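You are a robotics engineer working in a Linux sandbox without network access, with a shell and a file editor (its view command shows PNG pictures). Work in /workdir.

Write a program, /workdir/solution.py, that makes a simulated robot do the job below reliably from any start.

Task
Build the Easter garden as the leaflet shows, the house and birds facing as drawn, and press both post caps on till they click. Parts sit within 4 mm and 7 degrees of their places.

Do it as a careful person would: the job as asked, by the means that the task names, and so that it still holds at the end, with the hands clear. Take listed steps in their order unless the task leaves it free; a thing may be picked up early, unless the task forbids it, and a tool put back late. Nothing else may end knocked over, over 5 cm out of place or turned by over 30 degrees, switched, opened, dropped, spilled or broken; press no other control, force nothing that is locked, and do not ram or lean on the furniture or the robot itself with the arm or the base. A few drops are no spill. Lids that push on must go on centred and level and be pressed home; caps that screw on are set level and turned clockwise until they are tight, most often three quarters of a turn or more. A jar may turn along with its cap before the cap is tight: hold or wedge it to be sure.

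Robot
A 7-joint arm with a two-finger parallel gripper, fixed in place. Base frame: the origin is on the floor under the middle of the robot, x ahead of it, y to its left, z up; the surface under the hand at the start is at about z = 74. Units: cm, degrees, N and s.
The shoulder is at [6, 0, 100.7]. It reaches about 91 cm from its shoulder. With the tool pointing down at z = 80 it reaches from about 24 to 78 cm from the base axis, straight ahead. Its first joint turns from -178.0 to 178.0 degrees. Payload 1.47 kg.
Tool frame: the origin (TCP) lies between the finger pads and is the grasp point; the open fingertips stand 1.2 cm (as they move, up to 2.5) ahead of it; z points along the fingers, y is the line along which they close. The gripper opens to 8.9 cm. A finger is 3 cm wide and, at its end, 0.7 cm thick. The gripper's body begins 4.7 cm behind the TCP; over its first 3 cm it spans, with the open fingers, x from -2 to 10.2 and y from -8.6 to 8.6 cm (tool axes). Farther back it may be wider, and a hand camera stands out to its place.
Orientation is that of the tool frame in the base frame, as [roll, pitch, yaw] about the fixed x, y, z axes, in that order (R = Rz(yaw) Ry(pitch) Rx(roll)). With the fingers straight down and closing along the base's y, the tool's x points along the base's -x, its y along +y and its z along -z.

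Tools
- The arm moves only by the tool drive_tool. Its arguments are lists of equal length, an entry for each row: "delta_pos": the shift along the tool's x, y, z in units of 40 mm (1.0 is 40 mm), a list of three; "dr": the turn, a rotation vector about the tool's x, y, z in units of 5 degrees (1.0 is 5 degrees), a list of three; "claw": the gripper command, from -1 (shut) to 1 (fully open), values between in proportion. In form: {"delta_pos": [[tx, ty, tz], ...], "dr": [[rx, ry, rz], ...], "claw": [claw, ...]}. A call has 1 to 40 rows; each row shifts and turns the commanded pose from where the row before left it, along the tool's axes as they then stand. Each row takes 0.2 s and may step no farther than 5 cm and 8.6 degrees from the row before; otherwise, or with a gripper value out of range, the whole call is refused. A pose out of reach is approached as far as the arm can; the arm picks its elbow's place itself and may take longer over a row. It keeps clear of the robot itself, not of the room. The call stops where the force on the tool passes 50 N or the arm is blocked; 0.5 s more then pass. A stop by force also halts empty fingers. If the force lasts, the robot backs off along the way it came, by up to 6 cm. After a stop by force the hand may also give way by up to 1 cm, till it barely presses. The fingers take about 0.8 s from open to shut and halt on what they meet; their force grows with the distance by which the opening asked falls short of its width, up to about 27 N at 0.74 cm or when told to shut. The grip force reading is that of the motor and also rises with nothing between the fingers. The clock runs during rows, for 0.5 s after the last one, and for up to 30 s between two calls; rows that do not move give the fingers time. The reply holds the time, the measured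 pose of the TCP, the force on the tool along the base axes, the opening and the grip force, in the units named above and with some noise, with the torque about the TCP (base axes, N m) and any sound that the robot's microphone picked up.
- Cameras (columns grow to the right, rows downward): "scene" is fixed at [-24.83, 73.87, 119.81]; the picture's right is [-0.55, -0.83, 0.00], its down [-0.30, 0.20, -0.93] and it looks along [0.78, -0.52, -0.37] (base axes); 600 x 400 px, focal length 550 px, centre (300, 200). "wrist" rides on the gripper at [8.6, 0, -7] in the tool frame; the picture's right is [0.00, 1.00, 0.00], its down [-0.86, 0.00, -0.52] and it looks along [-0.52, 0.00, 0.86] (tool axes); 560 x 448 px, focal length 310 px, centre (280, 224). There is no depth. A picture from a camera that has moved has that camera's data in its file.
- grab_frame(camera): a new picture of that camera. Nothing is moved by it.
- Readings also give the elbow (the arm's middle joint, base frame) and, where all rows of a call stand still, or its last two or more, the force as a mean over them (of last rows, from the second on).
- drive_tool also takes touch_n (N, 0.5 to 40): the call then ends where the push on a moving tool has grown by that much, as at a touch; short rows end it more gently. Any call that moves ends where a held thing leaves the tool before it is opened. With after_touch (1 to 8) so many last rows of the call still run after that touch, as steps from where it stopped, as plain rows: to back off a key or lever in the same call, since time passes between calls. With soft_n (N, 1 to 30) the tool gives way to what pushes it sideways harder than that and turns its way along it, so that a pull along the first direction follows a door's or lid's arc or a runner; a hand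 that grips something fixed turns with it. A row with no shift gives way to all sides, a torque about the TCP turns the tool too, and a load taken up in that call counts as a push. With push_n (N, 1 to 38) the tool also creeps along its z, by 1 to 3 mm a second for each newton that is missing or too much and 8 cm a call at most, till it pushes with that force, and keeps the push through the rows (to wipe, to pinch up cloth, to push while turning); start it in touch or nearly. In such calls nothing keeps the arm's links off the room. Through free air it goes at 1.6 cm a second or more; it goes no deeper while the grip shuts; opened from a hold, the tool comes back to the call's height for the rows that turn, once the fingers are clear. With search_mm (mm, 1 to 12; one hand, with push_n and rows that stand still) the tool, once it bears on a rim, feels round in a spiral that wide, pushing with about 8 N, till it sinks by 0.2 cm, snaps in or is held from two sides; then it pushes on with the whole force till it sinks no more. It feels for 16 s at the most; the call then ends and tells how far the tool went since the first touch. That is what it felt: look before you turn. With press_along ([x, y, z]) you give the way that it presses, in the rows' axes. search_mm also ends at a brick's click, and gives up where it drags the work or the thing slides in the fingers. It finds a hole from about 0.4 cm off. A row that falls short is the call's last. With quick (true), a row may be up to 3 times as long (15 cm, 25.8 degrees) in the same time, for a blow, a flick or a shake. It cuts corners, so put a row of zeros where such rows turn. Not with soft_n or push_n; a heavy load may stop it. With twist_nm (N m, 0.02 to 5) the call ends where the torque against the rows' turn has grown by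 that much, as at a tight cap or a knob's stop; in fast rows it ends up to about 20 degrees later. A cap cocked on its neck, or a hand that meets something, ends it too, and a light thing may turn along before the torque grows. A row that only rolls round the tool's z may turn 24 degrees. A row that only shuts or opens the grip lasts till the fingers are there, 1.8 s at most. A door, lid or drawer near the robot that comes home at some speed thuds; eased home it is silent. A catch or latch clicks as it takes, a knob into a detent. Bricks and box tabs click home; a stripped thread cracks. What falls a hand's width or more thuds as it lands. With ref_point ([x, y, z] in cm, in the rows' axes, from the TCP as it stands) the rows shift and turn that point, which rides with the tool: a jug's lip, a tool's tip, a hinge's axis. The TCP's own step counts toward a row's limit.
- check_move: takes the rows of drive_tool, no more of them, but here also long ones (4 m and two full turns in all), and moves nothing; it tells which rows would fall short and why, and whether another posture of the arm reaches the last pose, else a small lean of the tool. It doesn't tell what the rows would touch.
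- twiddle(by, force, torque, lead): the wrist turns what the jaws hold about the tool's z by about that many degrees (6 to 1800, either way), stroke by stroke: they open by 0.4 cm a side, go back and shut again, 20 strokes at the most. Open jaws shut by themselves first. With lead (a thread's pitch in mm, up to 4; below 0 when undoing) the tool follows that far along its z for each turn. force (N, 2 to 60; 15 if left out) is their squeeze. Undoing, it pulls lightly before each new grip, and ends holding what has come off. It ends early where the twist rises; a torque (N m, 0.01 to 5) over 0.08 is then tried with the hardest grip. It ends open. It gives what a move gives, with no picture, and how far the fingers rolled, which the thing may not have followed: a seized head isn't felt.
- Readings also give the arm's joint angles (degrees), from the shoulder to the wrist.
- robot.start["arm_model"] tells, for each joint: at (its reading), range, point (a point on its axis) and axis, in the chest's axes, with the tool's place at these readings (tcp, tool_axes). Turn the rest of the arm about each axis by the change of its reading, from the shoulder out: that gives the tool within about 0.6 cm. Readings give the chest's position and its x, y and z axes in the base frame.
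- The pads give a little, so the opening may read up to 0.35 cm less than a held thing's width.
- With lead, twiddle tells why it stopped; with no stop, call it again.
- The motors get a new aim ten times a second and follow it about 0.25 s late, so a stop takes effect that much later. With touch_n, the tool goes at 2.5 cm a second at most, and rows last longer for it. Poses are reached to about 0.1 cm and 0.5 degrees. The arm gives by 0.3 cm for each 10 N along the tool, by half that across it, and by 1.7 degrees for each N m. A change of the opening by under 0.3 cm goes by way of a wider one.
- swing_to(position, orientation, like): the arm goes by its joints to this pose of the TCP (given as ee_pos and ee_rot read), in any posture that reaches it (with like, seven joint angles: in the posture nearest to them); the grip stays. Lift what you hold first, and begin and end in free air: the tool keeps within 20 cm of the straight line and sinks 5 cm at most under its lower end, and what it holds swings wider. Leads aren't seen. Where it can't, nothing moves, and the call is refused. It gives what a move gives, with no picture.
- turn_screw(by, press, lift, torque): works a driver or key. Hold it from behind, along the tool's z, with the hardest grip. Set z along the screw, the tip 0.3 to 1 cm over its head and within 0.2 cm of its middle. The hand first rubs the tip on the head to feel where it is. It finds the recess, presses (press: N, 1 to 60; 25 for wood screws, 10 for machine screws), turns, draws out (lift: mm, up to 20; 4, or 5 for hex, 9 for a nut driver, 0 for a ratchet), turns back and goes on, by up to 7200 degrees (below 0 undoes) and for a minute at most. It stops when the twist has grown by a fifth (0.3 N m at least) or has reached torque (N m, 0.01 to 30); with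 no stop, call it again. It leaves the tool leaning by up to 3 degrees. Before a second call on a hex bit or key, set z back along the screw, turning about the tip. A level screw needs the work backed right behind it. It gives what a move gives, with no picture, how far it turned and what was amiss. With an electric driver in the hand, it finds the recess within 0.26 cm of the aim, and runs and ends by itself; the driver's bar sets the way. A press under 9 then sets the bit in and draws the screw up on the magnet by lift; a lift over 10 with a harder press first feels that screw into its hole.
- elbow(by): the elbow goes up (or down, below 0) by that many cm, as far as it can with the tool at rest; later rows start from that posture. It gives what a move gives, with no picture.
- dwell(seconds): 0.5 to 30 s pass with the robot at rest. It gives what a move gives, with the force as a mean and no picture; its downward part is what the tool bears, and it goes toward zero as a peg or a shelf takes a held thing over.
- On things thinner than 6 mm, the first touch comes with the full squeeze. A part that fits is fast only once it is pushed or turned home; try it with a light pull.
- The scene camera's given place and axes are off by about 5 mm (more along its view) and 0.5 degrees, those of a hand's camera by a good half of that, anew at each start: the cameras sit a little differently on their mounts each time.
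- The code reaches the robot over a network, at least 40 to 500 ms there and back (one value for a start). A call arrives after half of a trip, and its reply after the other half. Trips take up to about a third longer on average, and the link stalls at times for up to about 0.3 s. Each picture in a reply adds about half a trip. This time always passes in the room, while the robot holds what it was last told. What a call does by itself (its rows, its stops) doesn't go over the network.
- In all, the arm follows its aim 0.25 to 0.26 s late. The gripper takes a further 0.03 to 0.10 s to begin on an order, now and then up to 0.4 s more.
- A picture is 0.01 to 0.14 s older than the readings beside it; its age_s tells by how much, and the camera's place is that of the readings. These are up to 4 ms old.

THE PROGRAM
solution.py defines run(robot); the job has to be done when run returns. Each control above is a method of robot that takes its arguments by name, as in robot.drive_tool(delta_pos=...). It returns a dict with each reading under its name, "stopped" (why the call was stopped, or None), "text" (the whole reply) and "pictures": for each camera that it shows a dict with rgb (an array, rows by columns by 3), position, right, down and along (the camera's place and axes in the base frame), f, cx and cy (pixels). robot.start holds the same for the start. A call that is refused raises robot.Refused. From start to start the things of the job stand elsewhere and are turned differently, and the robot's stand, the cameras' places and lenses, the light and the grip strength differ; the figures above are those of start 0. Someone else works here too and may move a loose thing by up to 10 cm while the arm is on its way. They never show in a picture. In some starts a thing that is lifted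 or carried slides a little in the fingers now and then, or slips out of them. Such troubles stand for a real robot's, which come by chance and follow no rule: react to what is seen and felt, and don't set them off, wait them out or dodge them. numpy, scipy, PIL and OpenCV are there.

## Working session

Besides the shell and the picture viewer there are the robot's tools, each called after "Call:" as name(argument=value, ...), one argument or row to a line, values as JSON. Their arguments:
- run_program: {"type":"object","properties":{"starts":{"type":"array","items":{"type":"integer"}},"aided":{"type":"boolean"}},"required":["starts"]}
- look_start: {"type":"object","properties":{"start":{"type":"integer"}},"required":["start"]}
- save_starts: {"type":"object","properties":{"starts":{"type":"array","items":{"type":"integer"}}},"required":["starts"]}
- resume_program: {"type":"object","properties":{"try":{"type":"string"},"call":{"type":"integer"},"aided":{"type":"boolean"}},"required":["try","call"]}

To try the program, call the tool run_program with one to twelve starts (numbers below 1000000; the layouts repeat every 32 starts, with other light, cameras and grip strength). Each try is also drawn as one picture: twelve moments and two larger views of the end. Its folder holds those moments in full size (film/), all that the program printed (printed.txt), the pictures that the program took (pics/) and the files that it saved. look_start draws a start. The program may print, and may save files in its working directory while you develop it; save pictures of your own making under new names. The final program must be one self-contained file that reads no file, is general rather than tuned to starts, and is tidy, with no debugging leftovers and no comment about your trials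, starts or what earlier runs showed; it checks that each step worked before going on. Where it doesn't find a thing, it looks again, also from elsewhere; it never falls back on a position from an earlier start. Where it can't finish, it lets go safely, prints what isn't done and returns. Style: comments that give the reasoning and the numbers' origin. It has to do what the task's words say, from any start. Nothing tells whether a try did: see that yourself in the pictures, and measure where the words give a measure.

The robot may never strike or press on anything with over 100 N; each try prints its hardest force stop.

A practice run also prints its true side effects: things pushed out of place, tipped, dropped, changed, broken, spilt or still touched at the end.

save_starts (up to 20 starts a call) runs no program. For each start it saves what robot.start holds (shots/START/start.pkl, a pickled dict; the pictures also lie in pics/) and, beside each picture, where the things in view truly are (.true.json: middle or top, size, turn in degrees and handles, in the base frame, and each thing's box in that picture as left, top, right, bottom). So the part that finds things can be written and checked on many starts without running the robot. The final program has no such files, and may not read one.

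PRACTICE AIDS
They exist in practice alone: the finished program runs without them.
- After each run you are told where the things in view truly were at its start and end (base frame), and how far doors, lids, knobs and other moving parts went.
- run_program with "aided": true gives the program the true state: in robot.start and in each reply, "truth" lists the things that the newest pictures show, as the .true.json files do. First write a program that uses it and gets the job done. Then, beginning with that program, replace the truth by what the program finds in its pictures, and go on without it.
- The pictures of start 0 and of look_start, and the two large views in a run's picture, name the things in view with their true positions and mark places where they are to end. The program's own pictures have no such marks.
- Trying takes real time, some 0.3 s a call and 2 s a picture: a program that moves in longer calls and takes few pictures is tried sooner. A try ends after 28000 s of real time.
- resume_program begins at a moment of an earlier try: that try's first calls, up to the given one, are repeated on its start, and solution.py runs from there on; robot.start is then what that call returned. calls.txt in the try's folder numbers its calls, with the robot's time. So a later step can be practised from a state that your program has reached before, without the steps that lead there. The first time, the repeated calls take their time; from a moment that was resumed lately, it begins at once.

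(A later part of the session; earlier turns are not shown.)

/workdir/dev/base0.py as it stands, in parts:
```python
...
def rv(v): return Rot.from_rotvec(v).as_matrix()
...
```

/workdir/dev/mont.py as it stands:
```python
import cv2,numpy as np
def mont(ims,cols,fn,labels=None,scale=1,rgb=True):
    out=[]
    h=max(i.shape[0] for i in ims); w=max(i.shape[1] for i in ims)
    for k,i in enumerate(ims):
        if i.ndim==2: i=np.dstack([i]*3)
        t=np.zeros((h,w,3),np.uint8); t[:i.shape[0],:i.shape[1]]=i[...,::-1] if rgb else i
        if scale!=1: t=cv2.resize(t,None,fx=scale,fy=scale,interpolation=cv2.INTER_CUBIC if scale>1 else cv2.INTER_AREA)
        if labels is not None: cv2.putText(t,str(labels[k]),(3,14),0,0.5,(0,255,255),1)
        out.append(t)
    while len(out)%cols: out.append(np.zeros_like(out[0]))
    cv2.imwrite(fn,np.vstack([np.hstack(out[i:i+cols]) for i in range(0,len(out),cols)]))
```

View /workdir/v/a.png

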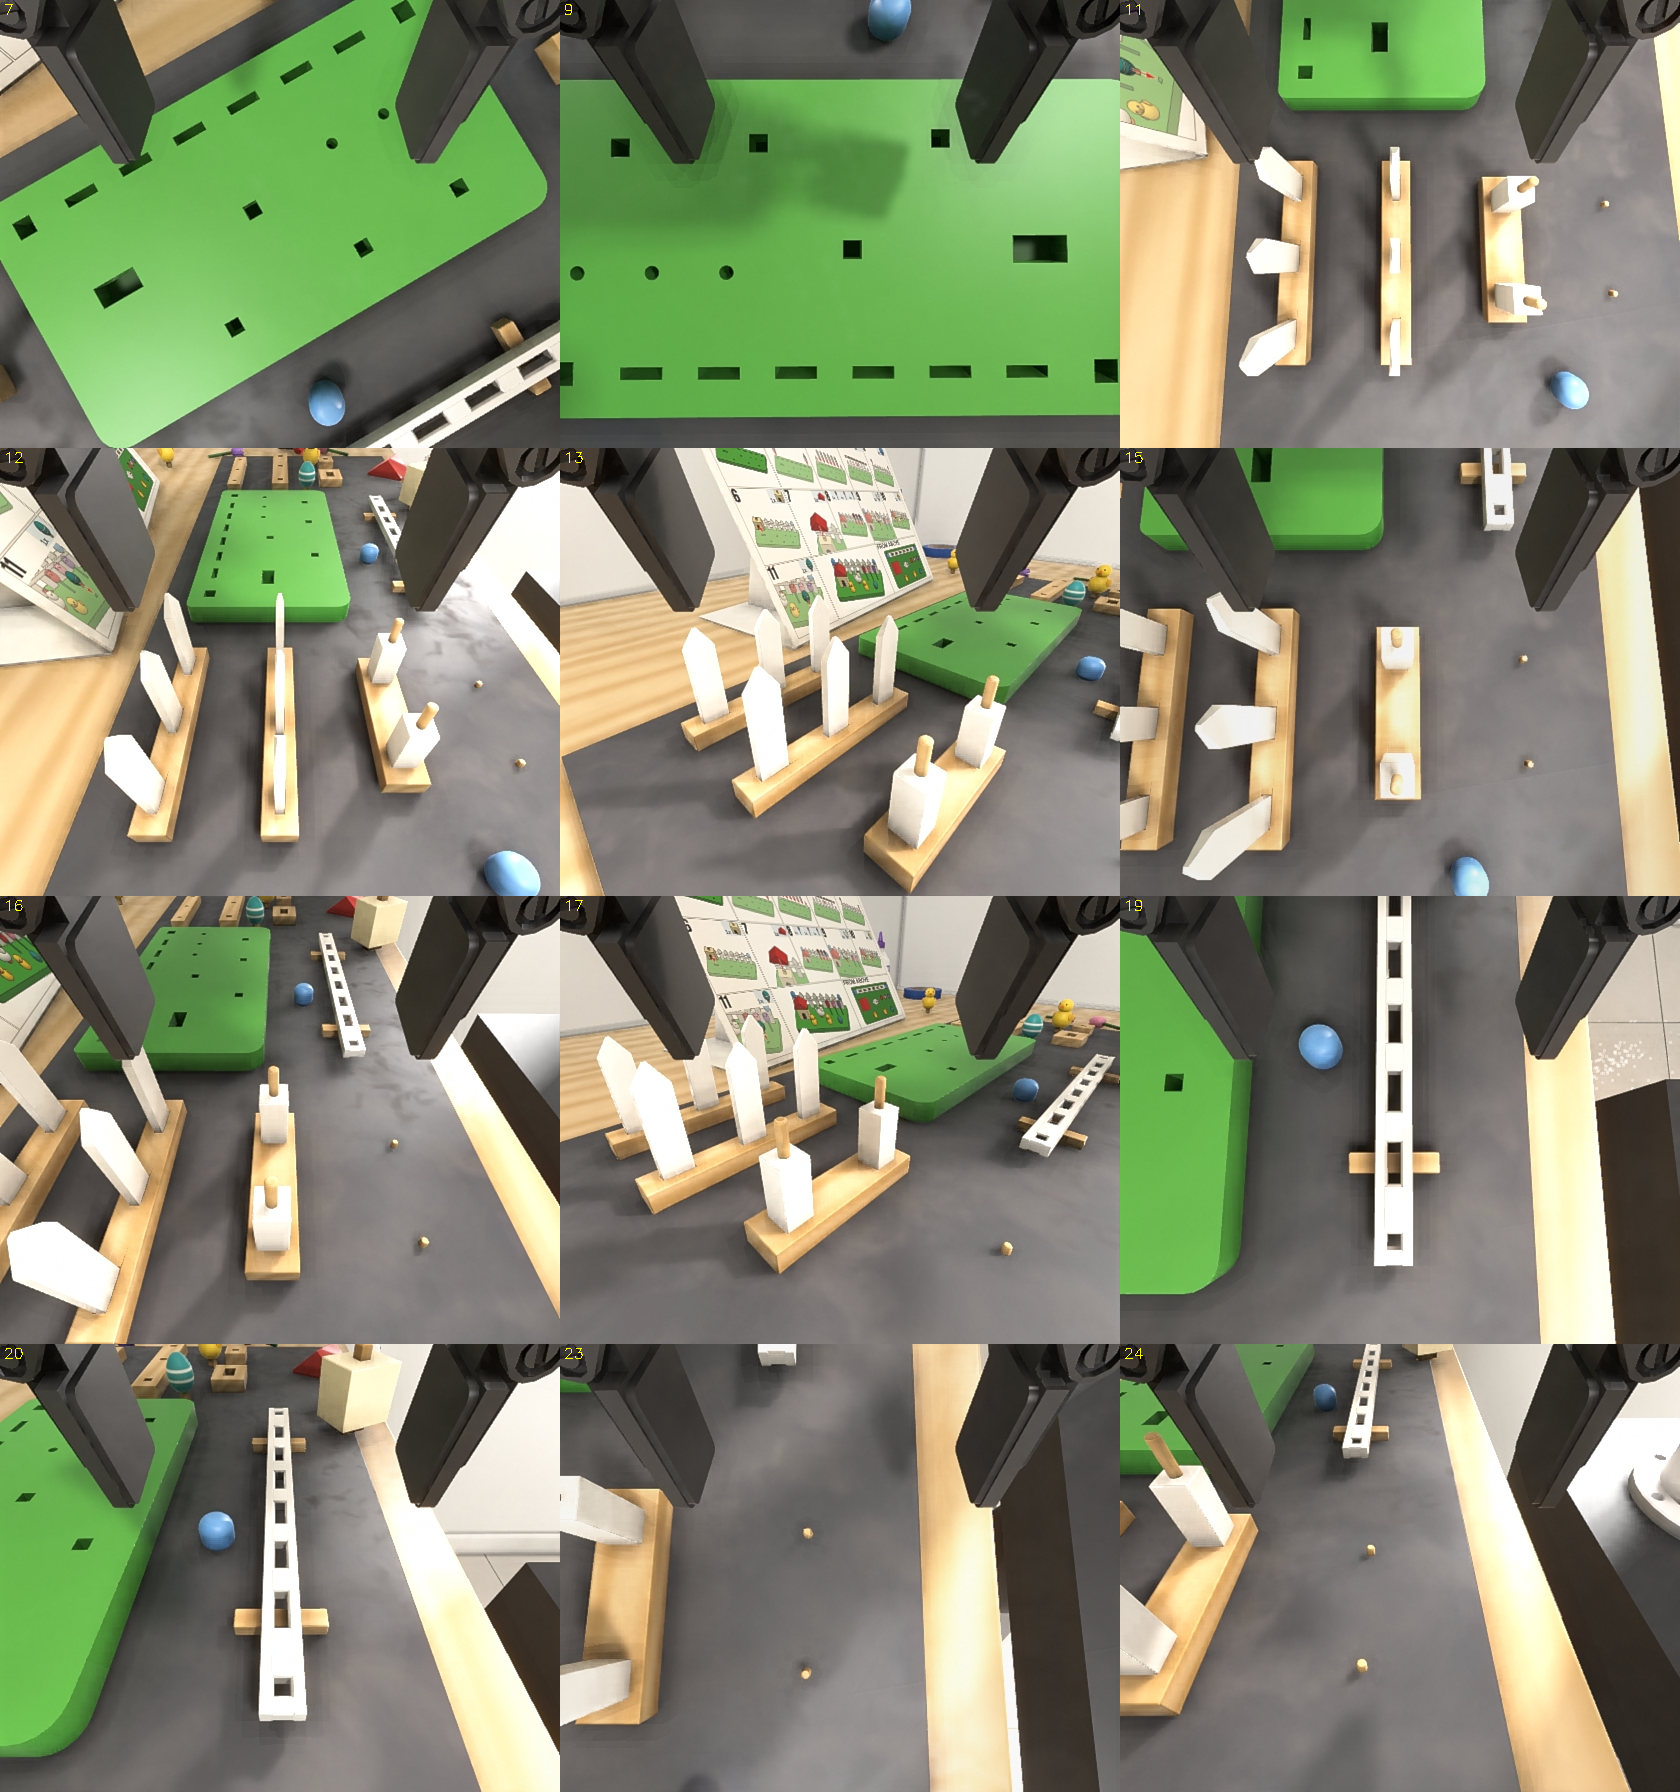

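```bash
cd /workdir/dev; cat > cal0.py <<'EOF'
import pickle,numpy as np,cv2
from scipy.optimize import least_squares
from base0 import *
def campose(pic):
    R=np.array([pic['right'],pic['down'],pic['along']]).T
    return np.array(pic['position']),Rot.from_matrix(R).as_matrix()
def holes(rgb):
    f=rgb.astype(np.float32); g=f[...,1]
    green=(g>1.25*f[...,0])&(g>1.25*f[...,2])&(g>50)
    bg=cv2.morphologyEx(g,cv2.MORPH_CLOSE,np.ones((41,41)))
    bg=cv2.medianBlur(rgb[...,1].copy(),61).astype(np.float32)
    m=(g<0.6*bg)
    n,lab,st,c=cv2.connectedComponentsWithStats(m.astype(np.uint8))
    out=[]
    for i in range(1,n):
        if not 15<st[i,4]<2500: continue
        k=(lab==i).astype(np.uint8); ring=(cv2.dilate(k,np.ones((11,11)))>0)&~(cv2.dilate(k,np.ones((5,5)))>0)
        x,y,w,h=st[i,:4]
        if green[ring].mean()>0.97 and x>4 and y>4 and x+w<556 and y+h<444:
            reg=cv2.dilate(k,np.ones((5,5)))>0; b=np.median(g[ring])
            wt=np.clip((0.8*b-g)/(0.4*b),0,1)*reg
            yy,xx=np.mgrid[:448,:560]
            out.append([(wt*xx).sum()/wt.sum(),(wt*yy).sum()/wt.sum(),wt.sum()])
    return np.array(out)
for run,org in (('005_start22',(31,-17)),('005_start4',(36,-17))):
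    L=pickle.load(open(f'../runs/{run}/log.pkl','rb'))[:11]
    obs=[];P=[]
    for k,l in enumerate(L):
        p,R=campose(l['pic'])
        for u,v,a in holes(l['pic']['rgb']):
            d=R@[(u+.5-280)/310.3,(v+.5-224)/310.3,1]; X=p+d*(76.2-p[2])/d[2]
            j=[i for i,q in enumerate(P) if np.linalg.norm(q-X)<1.5]
            if not j: P.append(X); j=[len(P)-1]
            obs.append((k,j[0],u+.5,v+.5))
    P=np.array(P); obs=np.array(obs); ki=obs[:,0].astype(int); ji=obs[:,1].astype(int)
    ps=np.array([campose(l['pic'])[0] for l in L]); Rs=np.array([campose(l['pic'])[1] for l in L])
    def res(x,free):
        X=np.c_[x[11:].reshape(-1,2),np.full(len(P),x[6])]
        c=np.einsum('nji,nj->ni',Rs[ki],X[ji]-ps[ki]); c=(c-x[:3])@rv(x[3:6])
        n=c[:,:2]/c[:,2:]; n=n*(1+x[8]*(n**2).sum(1,keepdims=True))
        return np.r_[(n*(310.3+x[7])+[280+x[9],224+x[10]]-obs[:,2:]).ravel(),x[7:11]*(1-np.array(free))*1e4]
    for free in ([0,0,0,0],[1,1,0,0],[1,1,1,1]):
        s=least_squares(res,np.r_[np.zeros(6),76.2,0,0,0,0,P[:,:2].ravel()],loss='soft_l1',f_scale=0.3,args=(free,))
        r=s.fun[:-4].reshape(-1,2); print(run,s.x[:3],np.degrees(s.x[3:6]),s.x[6:11],'med',np.median(np.abs(r)),len(r))
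        if sum(free)==0:
            print([np.round(r[ki==k].mean(0),2).tolist() for k in range(11)]); X=s.x[11:].reshape(-1,2)
    Q=np.c_[-(X[:,1]-org[1]),X[:,0]-org[0]]
    print(Q[np.lexsort((Q[:,0],Q[:,1].round()))].T)
EOF
python3 cal0.py
```

```text
005_start22 [-0.161  0.02   0.538] [ 0.25  -0.052  0.174] [76.542 -0.     0.     0.     0.   ] med 0.13901529046489713 154
[[0.23, -0.11], [0.03, -0.15], [0.21, -0.23], [-0.13, -0.02], [-0.15, 0.1], [-0.23, 0.18], [-0.03, 0.09], [0.17, 0.24], [0.05, -0.22], [-0.05, -0.05], [-0.11, 0.21]]
005_start22 [-0.161  0.021  0.525] [ 0.253 -0.051  0.178] [76.543 -0.218  0.001  0.     0.   ] med 0.13566113669878632 154
005_start22 [-0.161  0.022  0.525] [ 0.229 -0.033  0.154] [76.538  0.164  0.002  0.106  0.159] med 0.13952386124178418 154
[[ -5.436  -4.825   3.38    9.584  -9.268  -0.811   4.793   8.097  11.396 -12.022  -8.521  -5.122  -1.714   1.684   5.092   8.503  11.996]
 [  8.335  10.221  10.408  10.602  15.222  15.217  16.212  16.204  16.21   20.647  20.64   20.638  20.631  20.627  20.623  20.618  20.616]]
005_start4 [-0.068  0.267 -0.594] [ 0.048 -0.058 -0.006] [76.6  0.   0.   0.  -0. ] med 0.130622492189012 160
[[0.04, -0.23], [-0.14, 0.23], [-0.02, 0.04], [0.35, 0.15], [-0.14, 0.01], [-0.16, -0.03], [0.04, -0.07], [0.13, 0.23], [-0.14, 0.02], [-0.01, -0.2], [0.07, -0.0]]
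005_start4 [-0.069  0.264 -0.632] [ 0.042 -0.056 -0.026] [76.596  1.234  0.003  0.    -0.   ] med 0.13256816016267692 160
005_start4 [-0.068  0.264 -0.641] [ 0.079 -0.035 -0.054] [76.602  0.825  0.004  0.122 -0.243] med 0.12793294690786183 160
[[ -4.793   3.428   9.651  -9.221  -0.8     4.816   8.131  11.445 -12.045  -8.543  -5.127  -1.724   1.699   5.118   8.53   12.035  13.329  16.655   7.439  14.984]
 [ 10.222  10.45   10.668  15.196  15.245  16.271  16.283  16.29   20.613  20.629  20.647  20.661  20.672  20.677  20.69   20.698  35.491  35.482  35.685  36.576]]
```

```bash
cd /workdir/dev; python3 -c "
from mont import *; import pickle
L=pickle.load(open('../runs/005_start22/log.pkl','rb'))
M=pickle.load(open('../runs/005_start4/log.pkl','rb'))
def crop(l,s=80): return l['pic']['rgb'][::-1,::-1][257-s:257+s,280-s:280+s]
idx=[33,34,35,38,39,40,41,42,43,44,45,46,49,50,51,52,53,54]
mont([crop(L[i]) for i in idx],6,'../v/a.png',idx,scale=2)
idx=[11,12,13,14,15,16,19,20,21,22,24,25,27,28,29,33,34,34,35,36,37,41,42,42]
mont([crop(M[i],100) for i in idx],6,'../v/b.png',idx,scale=1.6)
"
```

```text
(no output)
```

View /workdir/v/a.png

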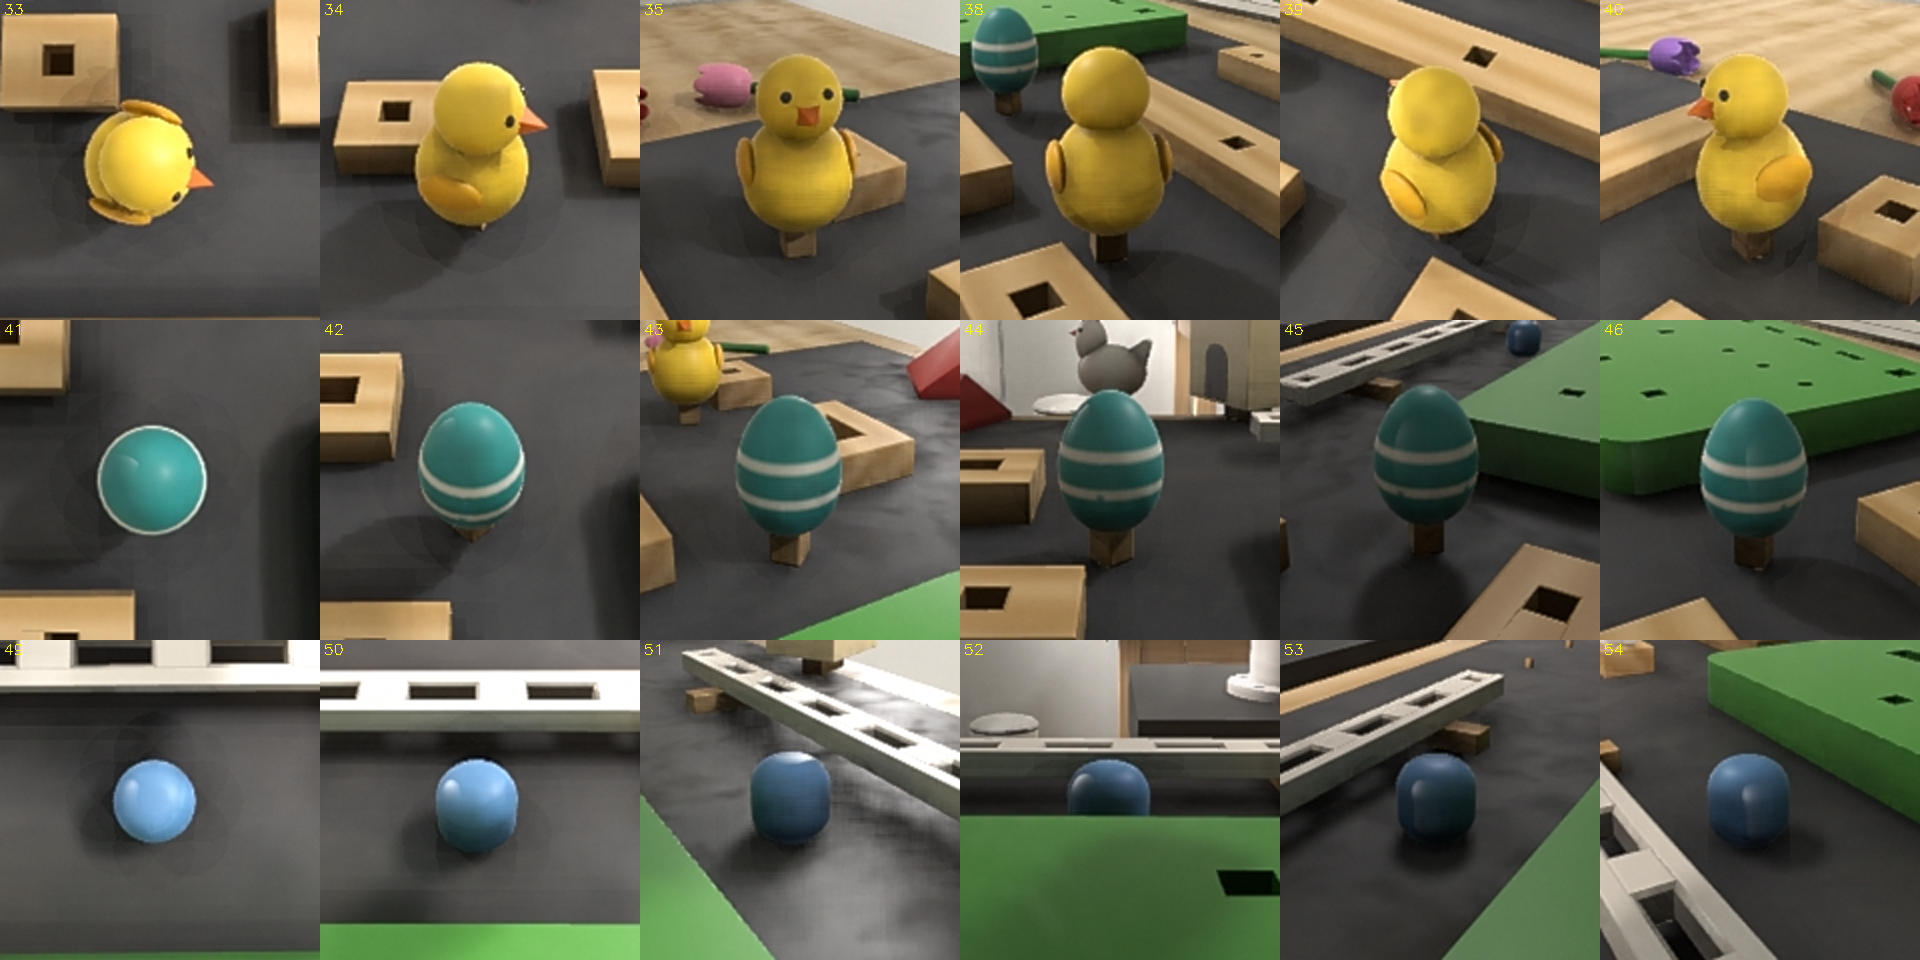

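View /workdir/v/b.png

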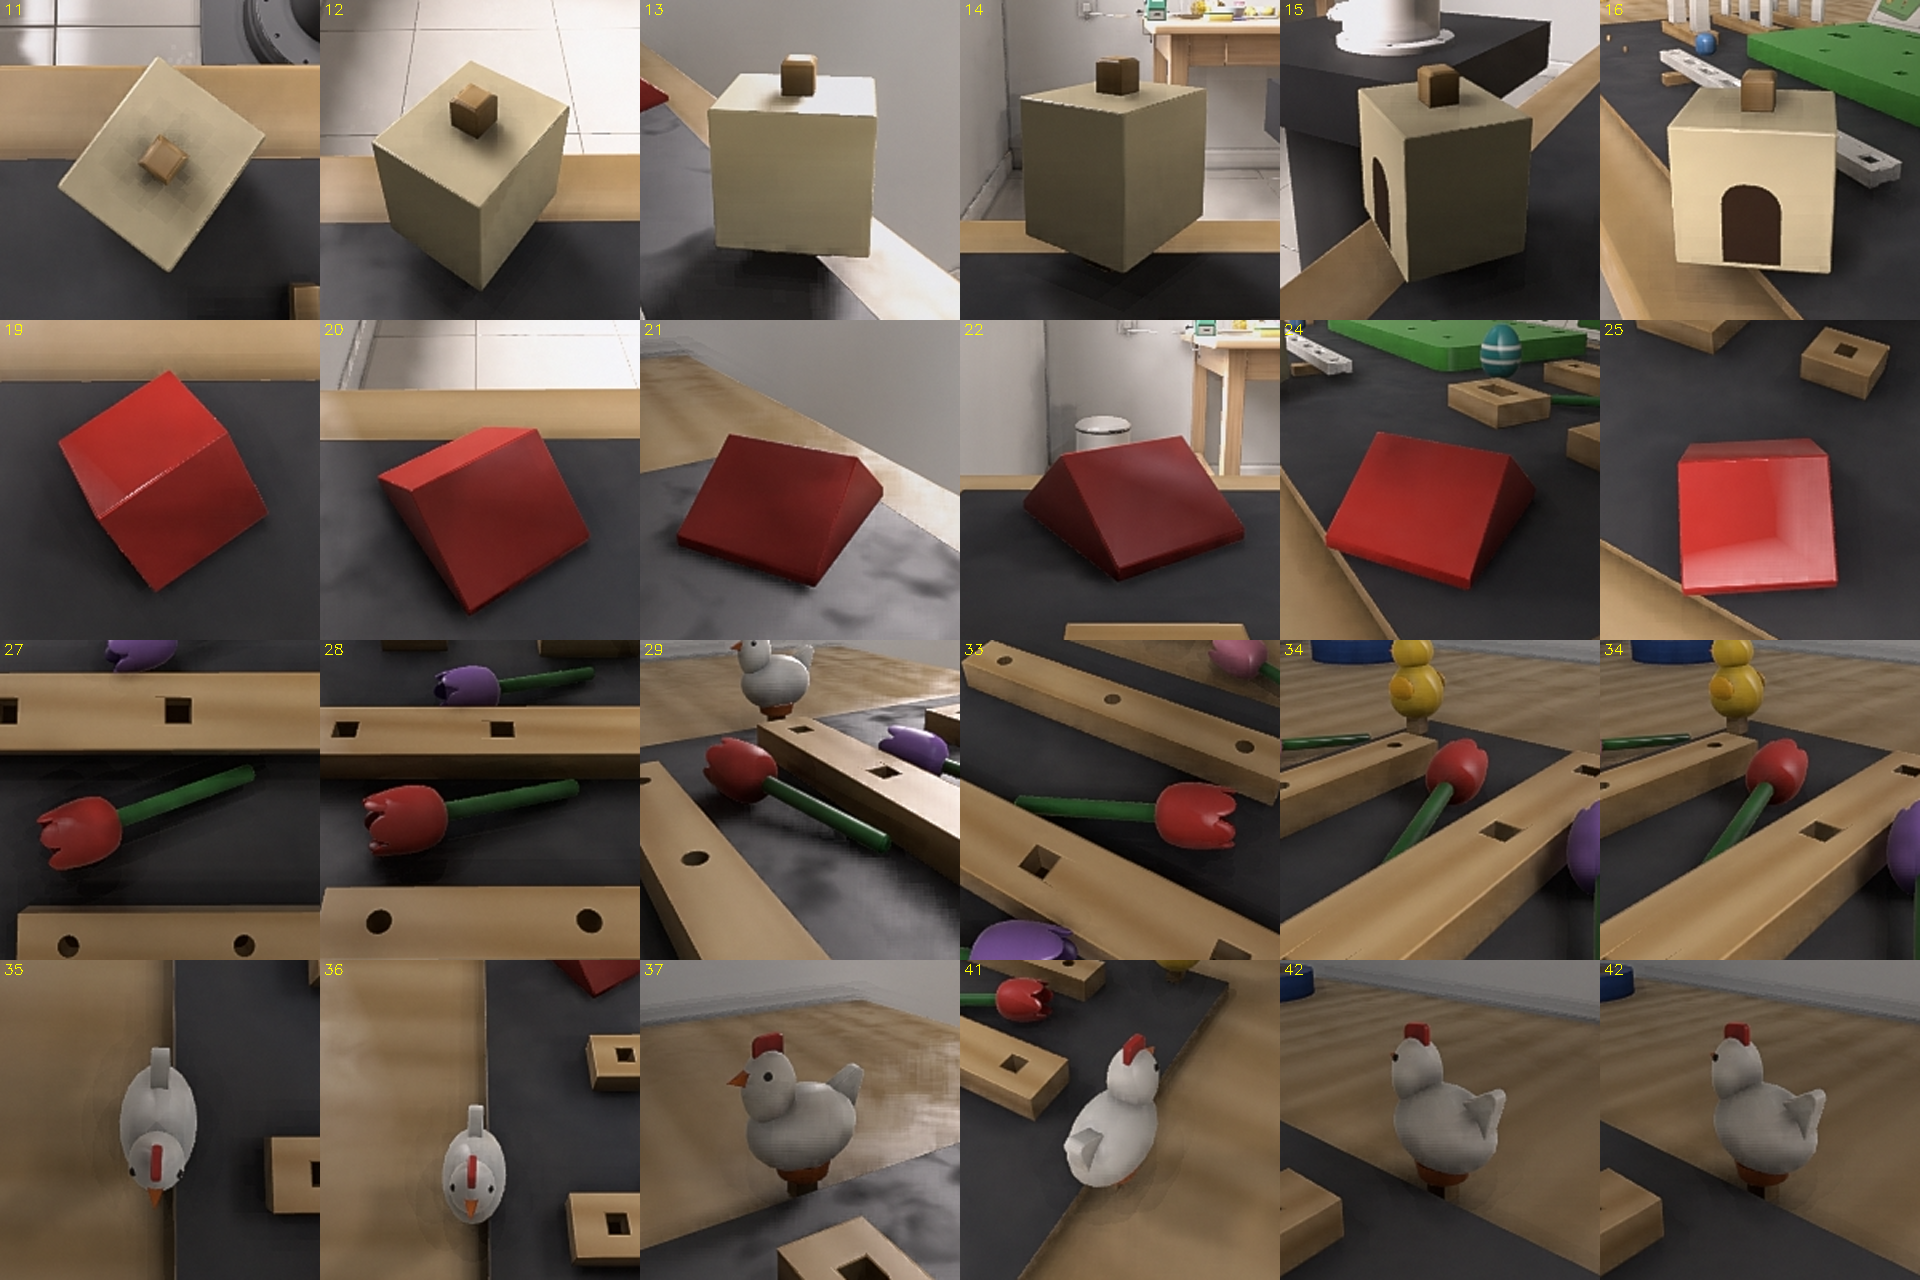

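```bash
mkdir -p /workdir/src; cd /workdir/src; cat > a_geom.py <<'EOF'
import itertools

import cv2
import numpy as np
from scipy.optimize import least_squares
from scipy.spatial import ConvexHull, cKDTree
from scipy.spatial.transform import Rotation

# ---------------------------------------------------------------------------------------------
# Poses (4 x 4 matrices, cm) and convex solids
# ---------------------------------------------------------------------------------------------

X_AXIS, Y_AXIS, UP = np.eye(3)


def unit(v):
    v = np.asarray(v, float)
    return v / np.maximum(np.linalg.norm(v, axis=-1, keepdims=True), 1e-12)


def turn(axis, degrees):
    return Rotation.from_rotvec(unit(axis) * np.radians(degrees)).as_matrix()


def turn_between(a, b):
    """The shortest rotation that takes direction a to direction b."""
    axis = np.cross(a, b)
    if np.linalg.norm(axis) < 1e-9:
        axis = np.cross(a, [0.6, 0.48, 0.64])
    return turn(axis, angle(a, b))


def angle(a, b):
    return np.degrees(np.arccos(np.clip((unit(a) * unit(b)).sum(-1), -1, 1)))


def turn_size(Ra, Rb):
    return np.degrees(np.arccos(np.clip(((Ra * Rb).sum((-1, -2)) - 1) / 2, -1, 1)))


def pose(p=(0, 0, 0), R=None):
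    T = np.eye(4)
    T[:3, 3] = p
    if R is not None:
        T[:3, :3] = R
    return T


def inv(T):
    return pose(-T[:3, :3].T @ T[:3, 3], T[:3, :3].T)


def apply(T, points):
    return np.asarray(points, float) @ T[:3, :3].T + T[:3, 3]


def shifted(T, by):
    return pose(T[:3, 3] + by, T[:3, :3])


def nudged(T, step, about):
    """T after the shift step[:3] and the turn step[3:] (radians) about a point."""
    R = Rotation.from_rotvec(step[3:]).as_matrix()
    return pose(about + step[:3] + R @ (T[:3, 3] - about), R @ T[:3, :3])


def difference(T, T0, about):
    """The step that nudges T0 to T; `about` is a point in their own frame."""
    return np.r_[apply(T, about) - apply(T0, about),
                 Rotation.from_matrix(T[:3, :3] @ T0[:3, :3].T).as_rotvec()]


class Solid:
    """The convex hull of some points, in one paint. A mark is only paint and has no bulk."""

    def __init__(self, points, paint, mark=False):
        self.points = np.asarray(points, float)
        self.paint, self.mark = paint, mark
        hull = ConvexHull(self.points)
        self.triangles, self.normals = hull.simplices, hull.equations[:, :3]
        self.planes = np.unique(hull.equations.round(5), axis=0).astype(np.float32)
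        self.middle = (self.points.min(0) + self.points.max(0)) / 2
        self.radius = np.linalg.norm(self.points - self.middle, axis=1).max()
        face, corner = np.nonzero(hull.neighbors > np.arange(len(hull.neighbors))[:, None])
        sides = np.stack([self.normals[face], self.normals[hull.neighbors[face, corner]]], 1)
        ends = np.stack([hull.simplices[face, (corner + k) % 3] for k in (1, 2)], 1)
        bend = angle(sides[:, 0], sides[:, 1])
        self.ends, self.sides, self.sharp = ends[bend > 0.5], sides[bend > 0.5], bend[bend > 0.5] > 50

    def distance(self, points):
        """Signed distance; beyond an edge or corner it reads too small, which is the safe side."""
        return (points.astype(np.float32) @ self.planes[:, :3].T + self.planes[:, 3]).max(-1)

    def hit(self, origin, rays):
        """How far along each unit ray the solid begins (inf where it is missed)."""
        depth = np.full(len(rays), np.inf)
        to = self.middle - origin
        near = np.nonzero(to @ to - (rays @ to) ** 2 < self.radius ** 2)[0]
        if len(near):
            slope = rays[near].astype(np.float32) @ self.planes[:, :3].T
            slope[slope == 0] = 1e-9
            t = -(self.planes[:, :3] @ origin + self.planes[:, 3]).astype(np.float32) / slope
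            enter = np.where(slope < 0, t, -np.inf).max(1)
            leave = np.where(slope > 0, t, np.inf).min(1)
            depth[near] = np.where((enter < leave) & (enter > 0), enter, np.inf)
        return depth


def box(xs, ys, zs):
    return np.array(list(itertools.product(xs, ys, zs)), float)


def block(wide, deep, z0, z1, x=0.0, y=0.0):
    return box((x - wide / 2, x + wide / 2), (y - deep / 2, y + deep / 2), (z0, z1))


def prism(outline_xz, y0, y1):
    return np.array([(x, y, z) for x, z in outline_xz for y in (y0, y1)], float)


def lathe(profile, x=0.0, y=0.0, sides=20):
    """A turned shape from (radius, z) pairs; the corners stand out by as much as the flats fall short."""
    a = np.arange(sides) * 2 * np.pi / sides
    grow = 2 / (1 + np.cos(np.pi / sides))
    return np.array([(x + grow * r * np.cos(t), y + grow * r * np.sin(t), z)
                     for r, z in profile for t in (a if r > 1e-6 else a[:1])])


def ball(middle, radii, pitch=0.0, sides=20):
    a = np.linspace(0, np.pi, sides // 2 + 1)
    grow = 2 / (1 + np.cos(np.pi / sides))
    round_ = grow * lathe(zip(np.sin(a), np.cos(a)), sides=sides)
    return (round_ * radii) @ turn(Y_AXIS, pitch).T + middle


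def cast(solids, origin, rays):
    """For each ray the distance to the first solid and that solid's index (-1 for none)."""
    depths = np.array([s.hit(origin, rays) for s in solids])
    depth = depths.min(0)
    return depth, np.where(np.isfinite(depth), depths.argmin(0), -1)
EOF
cat > ../dev/shapefit.py <<'EOF'
import sys,pickle; sys.path.insert(0,'../src')
from a_geom import *
from mont import mont
np.set_printoptions(precision=3,suppress=True,linewidth=200)
class V:
    def __init__(s,pic,cal):
        R=Rotation.from_matrix(np.array([pic['right'],pic['down'],pic['along']]).T).as_matrix()
        s.T=pose(pic['position'],R)@pose(cal[:3],Rotation.from_rotvec(np.radians(cal[3:])).as_matrix())
        s.f=pic['f']; s.c=np.array([pic['cx'],pic['cy']])-0.5; s.rgb=pic['rgb']; s.im=pic['rgb'].astype(np.float32)
    def px(s,X):
        c=apply(inv(s.T),X); return c[:,:2]/c[:,2:]*s.f+s.c
    def rays(s,uv): return unit(np.c_[(uv-s.c)/s.f,np.ones(len(uv))])@s.T[:3,:3].T
def samples(solids,T,v,step=2.5):
    o=apply(inv(T),v.T[:3,3]); out=[]
    for k,s in enumerate(solids):
        a,b=s.points[s.ends[:,0]],s.points[s.ends[:,1]]
        fr=(s.sides*(o-a)[:,None]).sum(-1)>0
        use=np.nonzero((fr[:,0]!=fr[:,1])|(fr.all(1)&s.sharp))[0]
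        pa,pb=v.px(apply(T,a[use])),v.px(apply(T,b[use]))
        for e,p,q in zip(use,pa,pb):
            L=np.linalg.norm(q-p)
            if L<0.5: continue
            n=max(1,int(L/step))
            for t in (np.arange(n)+.5)/n: out.append((k,*s.ends[e],t,(q-p)[1]/L,-(q-p)[0]/L,fr[e].all()))
    A=np.array(out); X=pts(solids,A); uv=v.px(apply(T,X))
    d=np.linalg.norm(X-o,axis=1); dep,_=cast(solids,o,unit(X-o))
    vis=dep>d-0.04
    lab=[cast(solids,o,v.rays(uv+sg*1.2*A[:,4:6])@T[:3,:3])[1] for sg in (-1,1)]
    paint=np.array([s.paint for s in solids]+['bg'])
    ok=vis&((paint[lab[0]]!=paint[lab[1]])|((A[:,6]>0)&(lab[0]==lab[1])))&(uv>5).all(1)&(uv<[554,442]).all(1)
    return A[ok]
def pts(solids,A):
    off=np.cumsum([0]+[len(s.points) if hasattr(s,'points') else len(s) for s in solids]); P=np.vstack([s.points if hasattr(s,'points') else s for s in solids])
    k=A[:,0].astype(int); return P[off[k]+A[:,1].astype(int)]*(1-A[:,3:4])+P[off[k]+A[:,2].astype(int)]*A[:,3:4]
def meas(v,uv,n,L):
    t=np.arange(-L-1,L+1.01,0.25); g=0
    prof=sum(cv2.remap(v.im,*(np.float32(uv[:,i:i+1]+t*n[:,i:i+1]+w*(n[:,1-i:2-i]*(1-2*i))) for i in (0,1)),cv2.INTER_CUBIC) for w in (-1,0,1))/3
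    g=np.linalg.norm(prof[:,4:]-prof[:,:-4],axis=2); t=t[2:-2]
    pk=(g[:,1:-1]>=g[:,:-2])&(g[:,1:-1]>g[:,2:])
    sc=np.where(pk,np.minimum(g[:,1:-1],40)*np.exp(-0.5*(t[1:-1]/(L*0.6))**2),0); j=sc.argmax(1)+1; i=np.arange(len(j))
    a,b,c=g[i,j-1],g[i,j],g[i,j+1]
    return t[j]+0.25*0.5*(a-c)/np.minimum(a-2*b+c,-1e-6), np.where(sc.max(1)>0,np.clip((b-4)/15,0,1),0)
def fit(fn,par,free,T,views,dof=(0,1,2,3,4,5),Ls=(5,4,3,2,2,1.5,1.5),sig=0.15):
    par=dict(par); par0=dict(par)
    for L in Ls:
        solids=[Solid(*a) for a in fn(**par)]; D=[]
        for v in views:
            A=samples(solids,T,v)
            if len(A)==0: continue
            uv=v.px(apply(T,pts(solids,A))); t,w=meas(v,uv,A[:,4:6],L)
            D.append((v,A,uv+t[:,None]*A[:,4:6],w))
        def res(x):
            st=np.zeros(6); st[list(dof)]=x[:len(dof)]; T1=nudged(T,st,T[:3,3]); p=dict(par); p.update(zip(free,x[len(dof):]))
            P=[a[0] for a in fn(**p)]
            return np.concatenate([((v.px(apply(T1,pts(P,A)))-q)*A[:,4:6]).sum(1)*w for v,A,q,w in D]+[[(p[k]-par0[k])/sig*0.3 for k in free]])
        s=least_squares(res,np.r_[np.zeros(len(dof)),[par[k] for k in free]],loss='cauchy',f_scale=max(0.3,L/5),max_nfev=12)
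        st=np.zeros(6); st[list(dof)]=s.x[:len(dof)]; T=nudged(T,st,T[:3,3]); par.update(zip(free,s.x[len(dof):]))
    print(fn.__name__,'med',np.median(np.abs(s.fun)).round(2),'pos',T[:3,3],Rotation.from_matrix(T[:3,:3]).as_euler('xyz',degrees=True),{k:round(float(par[k]),3) for k in free})
    return par,T
def draw(fn,par,T,views,S=3,half=60,at=None):
    solids=[Solid(*a) for a in fn(**par)]; out=[]
    for v in views:
        A=samples(solids,T,v); uv=v.px(apply(T,pts(solids,A))); c=(uv.min(0)+uv.max(0))/2 if at is None else v.px(apply(T,[at]))[0]
        M=np.array([[-S,0,half*S+S*c[0]],[0,-S,half*S+S*c[1]]])
        im=cv2.warpAffine(v.rgb,M,(2*half*S,2*half*S),flags=cv2.INTER_CUBIC)
        im=(255*(im/255.)**0.75).astype(np.uint8)
        for q in uv@M[:,:2].T+M[:,2]: cv2.circle(im,tuple(np.round(q).astype(int)),1,(0,255,255),-1)
        out.append(im)
    return out
def load(run,cal): return [V(l['pic'],np.array(cal)) for l in pickle.load(open(f'../runs/{run}/log.pkl','rb')) if l['cam']=='wrist']
A22=load('005_start22',[-0.161,0.02,0.538,0.25,-0.052,0.174]); A4=load('005_start4',[-0.068,0.267,-0.594,0.048,-0.058,-0.006])
EOF
cd ../dev; cat > sf1.py <<'EOF'
from shapefit import *
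def chick(pw=.7,bz=2.25,br=1.4,brz=1.4,hx=.15,hz=4.4,hr=1.,hrz=1.,wx=-.3,wy=1.35,wz=2.4,wa=.85,wb=.25,wc=.6,wp=0.,k0=1.0,k1=1.75,kz=4.15,kw=.28,kh=.25,ex=.95,ey=.5,ez=4.55,er=.13):
    return [(block(pw,pw,0,1.1),'wood'),(ball((0,0,bz),(br,br,brz)),'y'),(ball((hx,0,hz),(hr,hr,hrz)),'y'),
      *[(ball((wx,s*wy,wz),(wa,wb,wc),wp*57.3,12),'w') for s in (1,-1)],(np.vstack([box([k0],(-kw,kw),(kz-kh,kz+kh)),[[k1,0,kz]]]),'o'),
      *[(ball((ex,s*ey,ez),er,0,8),'k') for s in (1,-1)]]
def defaults(fn):
    import inspect; return {k:p.default for k,p in inspect.signature(fn).parameters.items()}
if __name__=='__main__':
    vs=[A22[i] for i in (33,34,35,38,39,40)]
    par=defaults(chick); T=pose((39.5,-46.5,74.6),turn(UP,162-90))
    par,T=fit(chick,par,[],T,vs,dof=(0,1,5),Ls=(6,4))
    par,T=fit(chick,par,list(par),T,vs,dof=(0,1,5))
    ims=draw(chick,par,T,vs,half=55)
    def egg(pw=.7,z0=.9,zm=2.4,z1=4.4,r=1.3,k=0.,s1=1.7,s2=2.5,sw=.2):
        def rad(z):
            t=np.clip(np.where(z<zm,(zm-z)/(zm-z0),(z-zm)/(z1-zm)),0,1); return r*np.sqrt(1-t*t)*(1-k*t*t*(z>zm))
        a=np.linspace(0,np.pi/2,8); z=np.r_[zm-(zm-z0)*np.cos(a)[:-1],zm+(z1-zm)*np.sin(a)]; R=rad(z); R[[0,-1]]=0
        return [(block(pw,pw,0,1.1),'wood'),(lathe(zip(R,z)),'t'),*[(lathe([(rad(np.array(q))+.015,q) for q in (s-sw/2,s+sw/2)]),'w') for s in (s1,s2)]]
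    vs=[A22[i] for i in (41,42,43,44,45,46)]
    par=defaults(egg); T=pose((40.8,-35.7,74.6),turn(UP,42))
    par,T=fit(egg,par,list(par),T,vs,dof=(0,1,5)); ims+=draw(egg,par,T,vs,half=55)
    def cap(r0=.6,r1=.85,r2=.96,r3=1.,r4=1.,r5=.95,r6=.8,r7=.5,h=2.):
        return [(lathe([(r0,0),(r1,.2),(r2,.45),(r3,.8),(r4,1.15),(r5,1.45),(r6,1.72),(r7,1.92),(0,h)]),'b')]
    vs=[A22[i] for i in (49,50,51,53,54,55)]
    par=defaults(cap); T=pose((34.7,-14.3,74.6))
    par,T=fit(cap,par,list(par),T,vs,dof=(0,1)); ims+=draw(cap,par,T,vs,half=55)
    mont(ims,6,'../v/a.png')
EOF
time python3 sf1.py
```

```text
chick med 0.7 pos [ 39.415 -46.659  74.6  ] [ 0.     0.    73.274] {}
chick med 0.28 pos [ 39.399 -46.699  74.6  ] [ 0.     0.    72.863] {'pw': 0.747, 'bz': 2.277, 'br': 1.416, 'brz': 1.436, 'hx': 0.235, 'hz': 4.358, 'hr': 1.034, 'hrz': 1.046, 'wx': -0.083, 'wy': 1.244, 'wz': 2.536, 'wa': 0.81, 'wb': 0.229, 'wc': 0.78, 'wp': 0.058, 'k0': 1.213, 'k1': 1.814, 'kz': 4.321, 'kw': 0.243, 'kh': 0.221, 'ex': 0.95, 'ey': 0.5, 'ez': 4.55, 'er': 0.13}
egg med 0.17 pos [ 40.801 -35.676  74.6  ] [ 0.     0.    41.108] {'pw': 0.758, 'z0': 0.831, 'zm': 2.523, 'z1': 4.432, 'r': 1.306, 'k': 0.063, 's1': 2.11, 's2': 2.377, 'sw': 0.025}
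cap med 0.26 pos [ 34.69  -14.287  74.6  ] [0. 0. 0.] {'r0': 0.682, 'r1': 0.876, 'r2': 1.007, 'r3': 1.0, 'r4': 1.014, 'r5': 0.97, 'r6': 0.835, 'r7': 0.588, 'h': 2.0}
real	0m4.679s
user	0m7.479s
sys	0m0.486s
```

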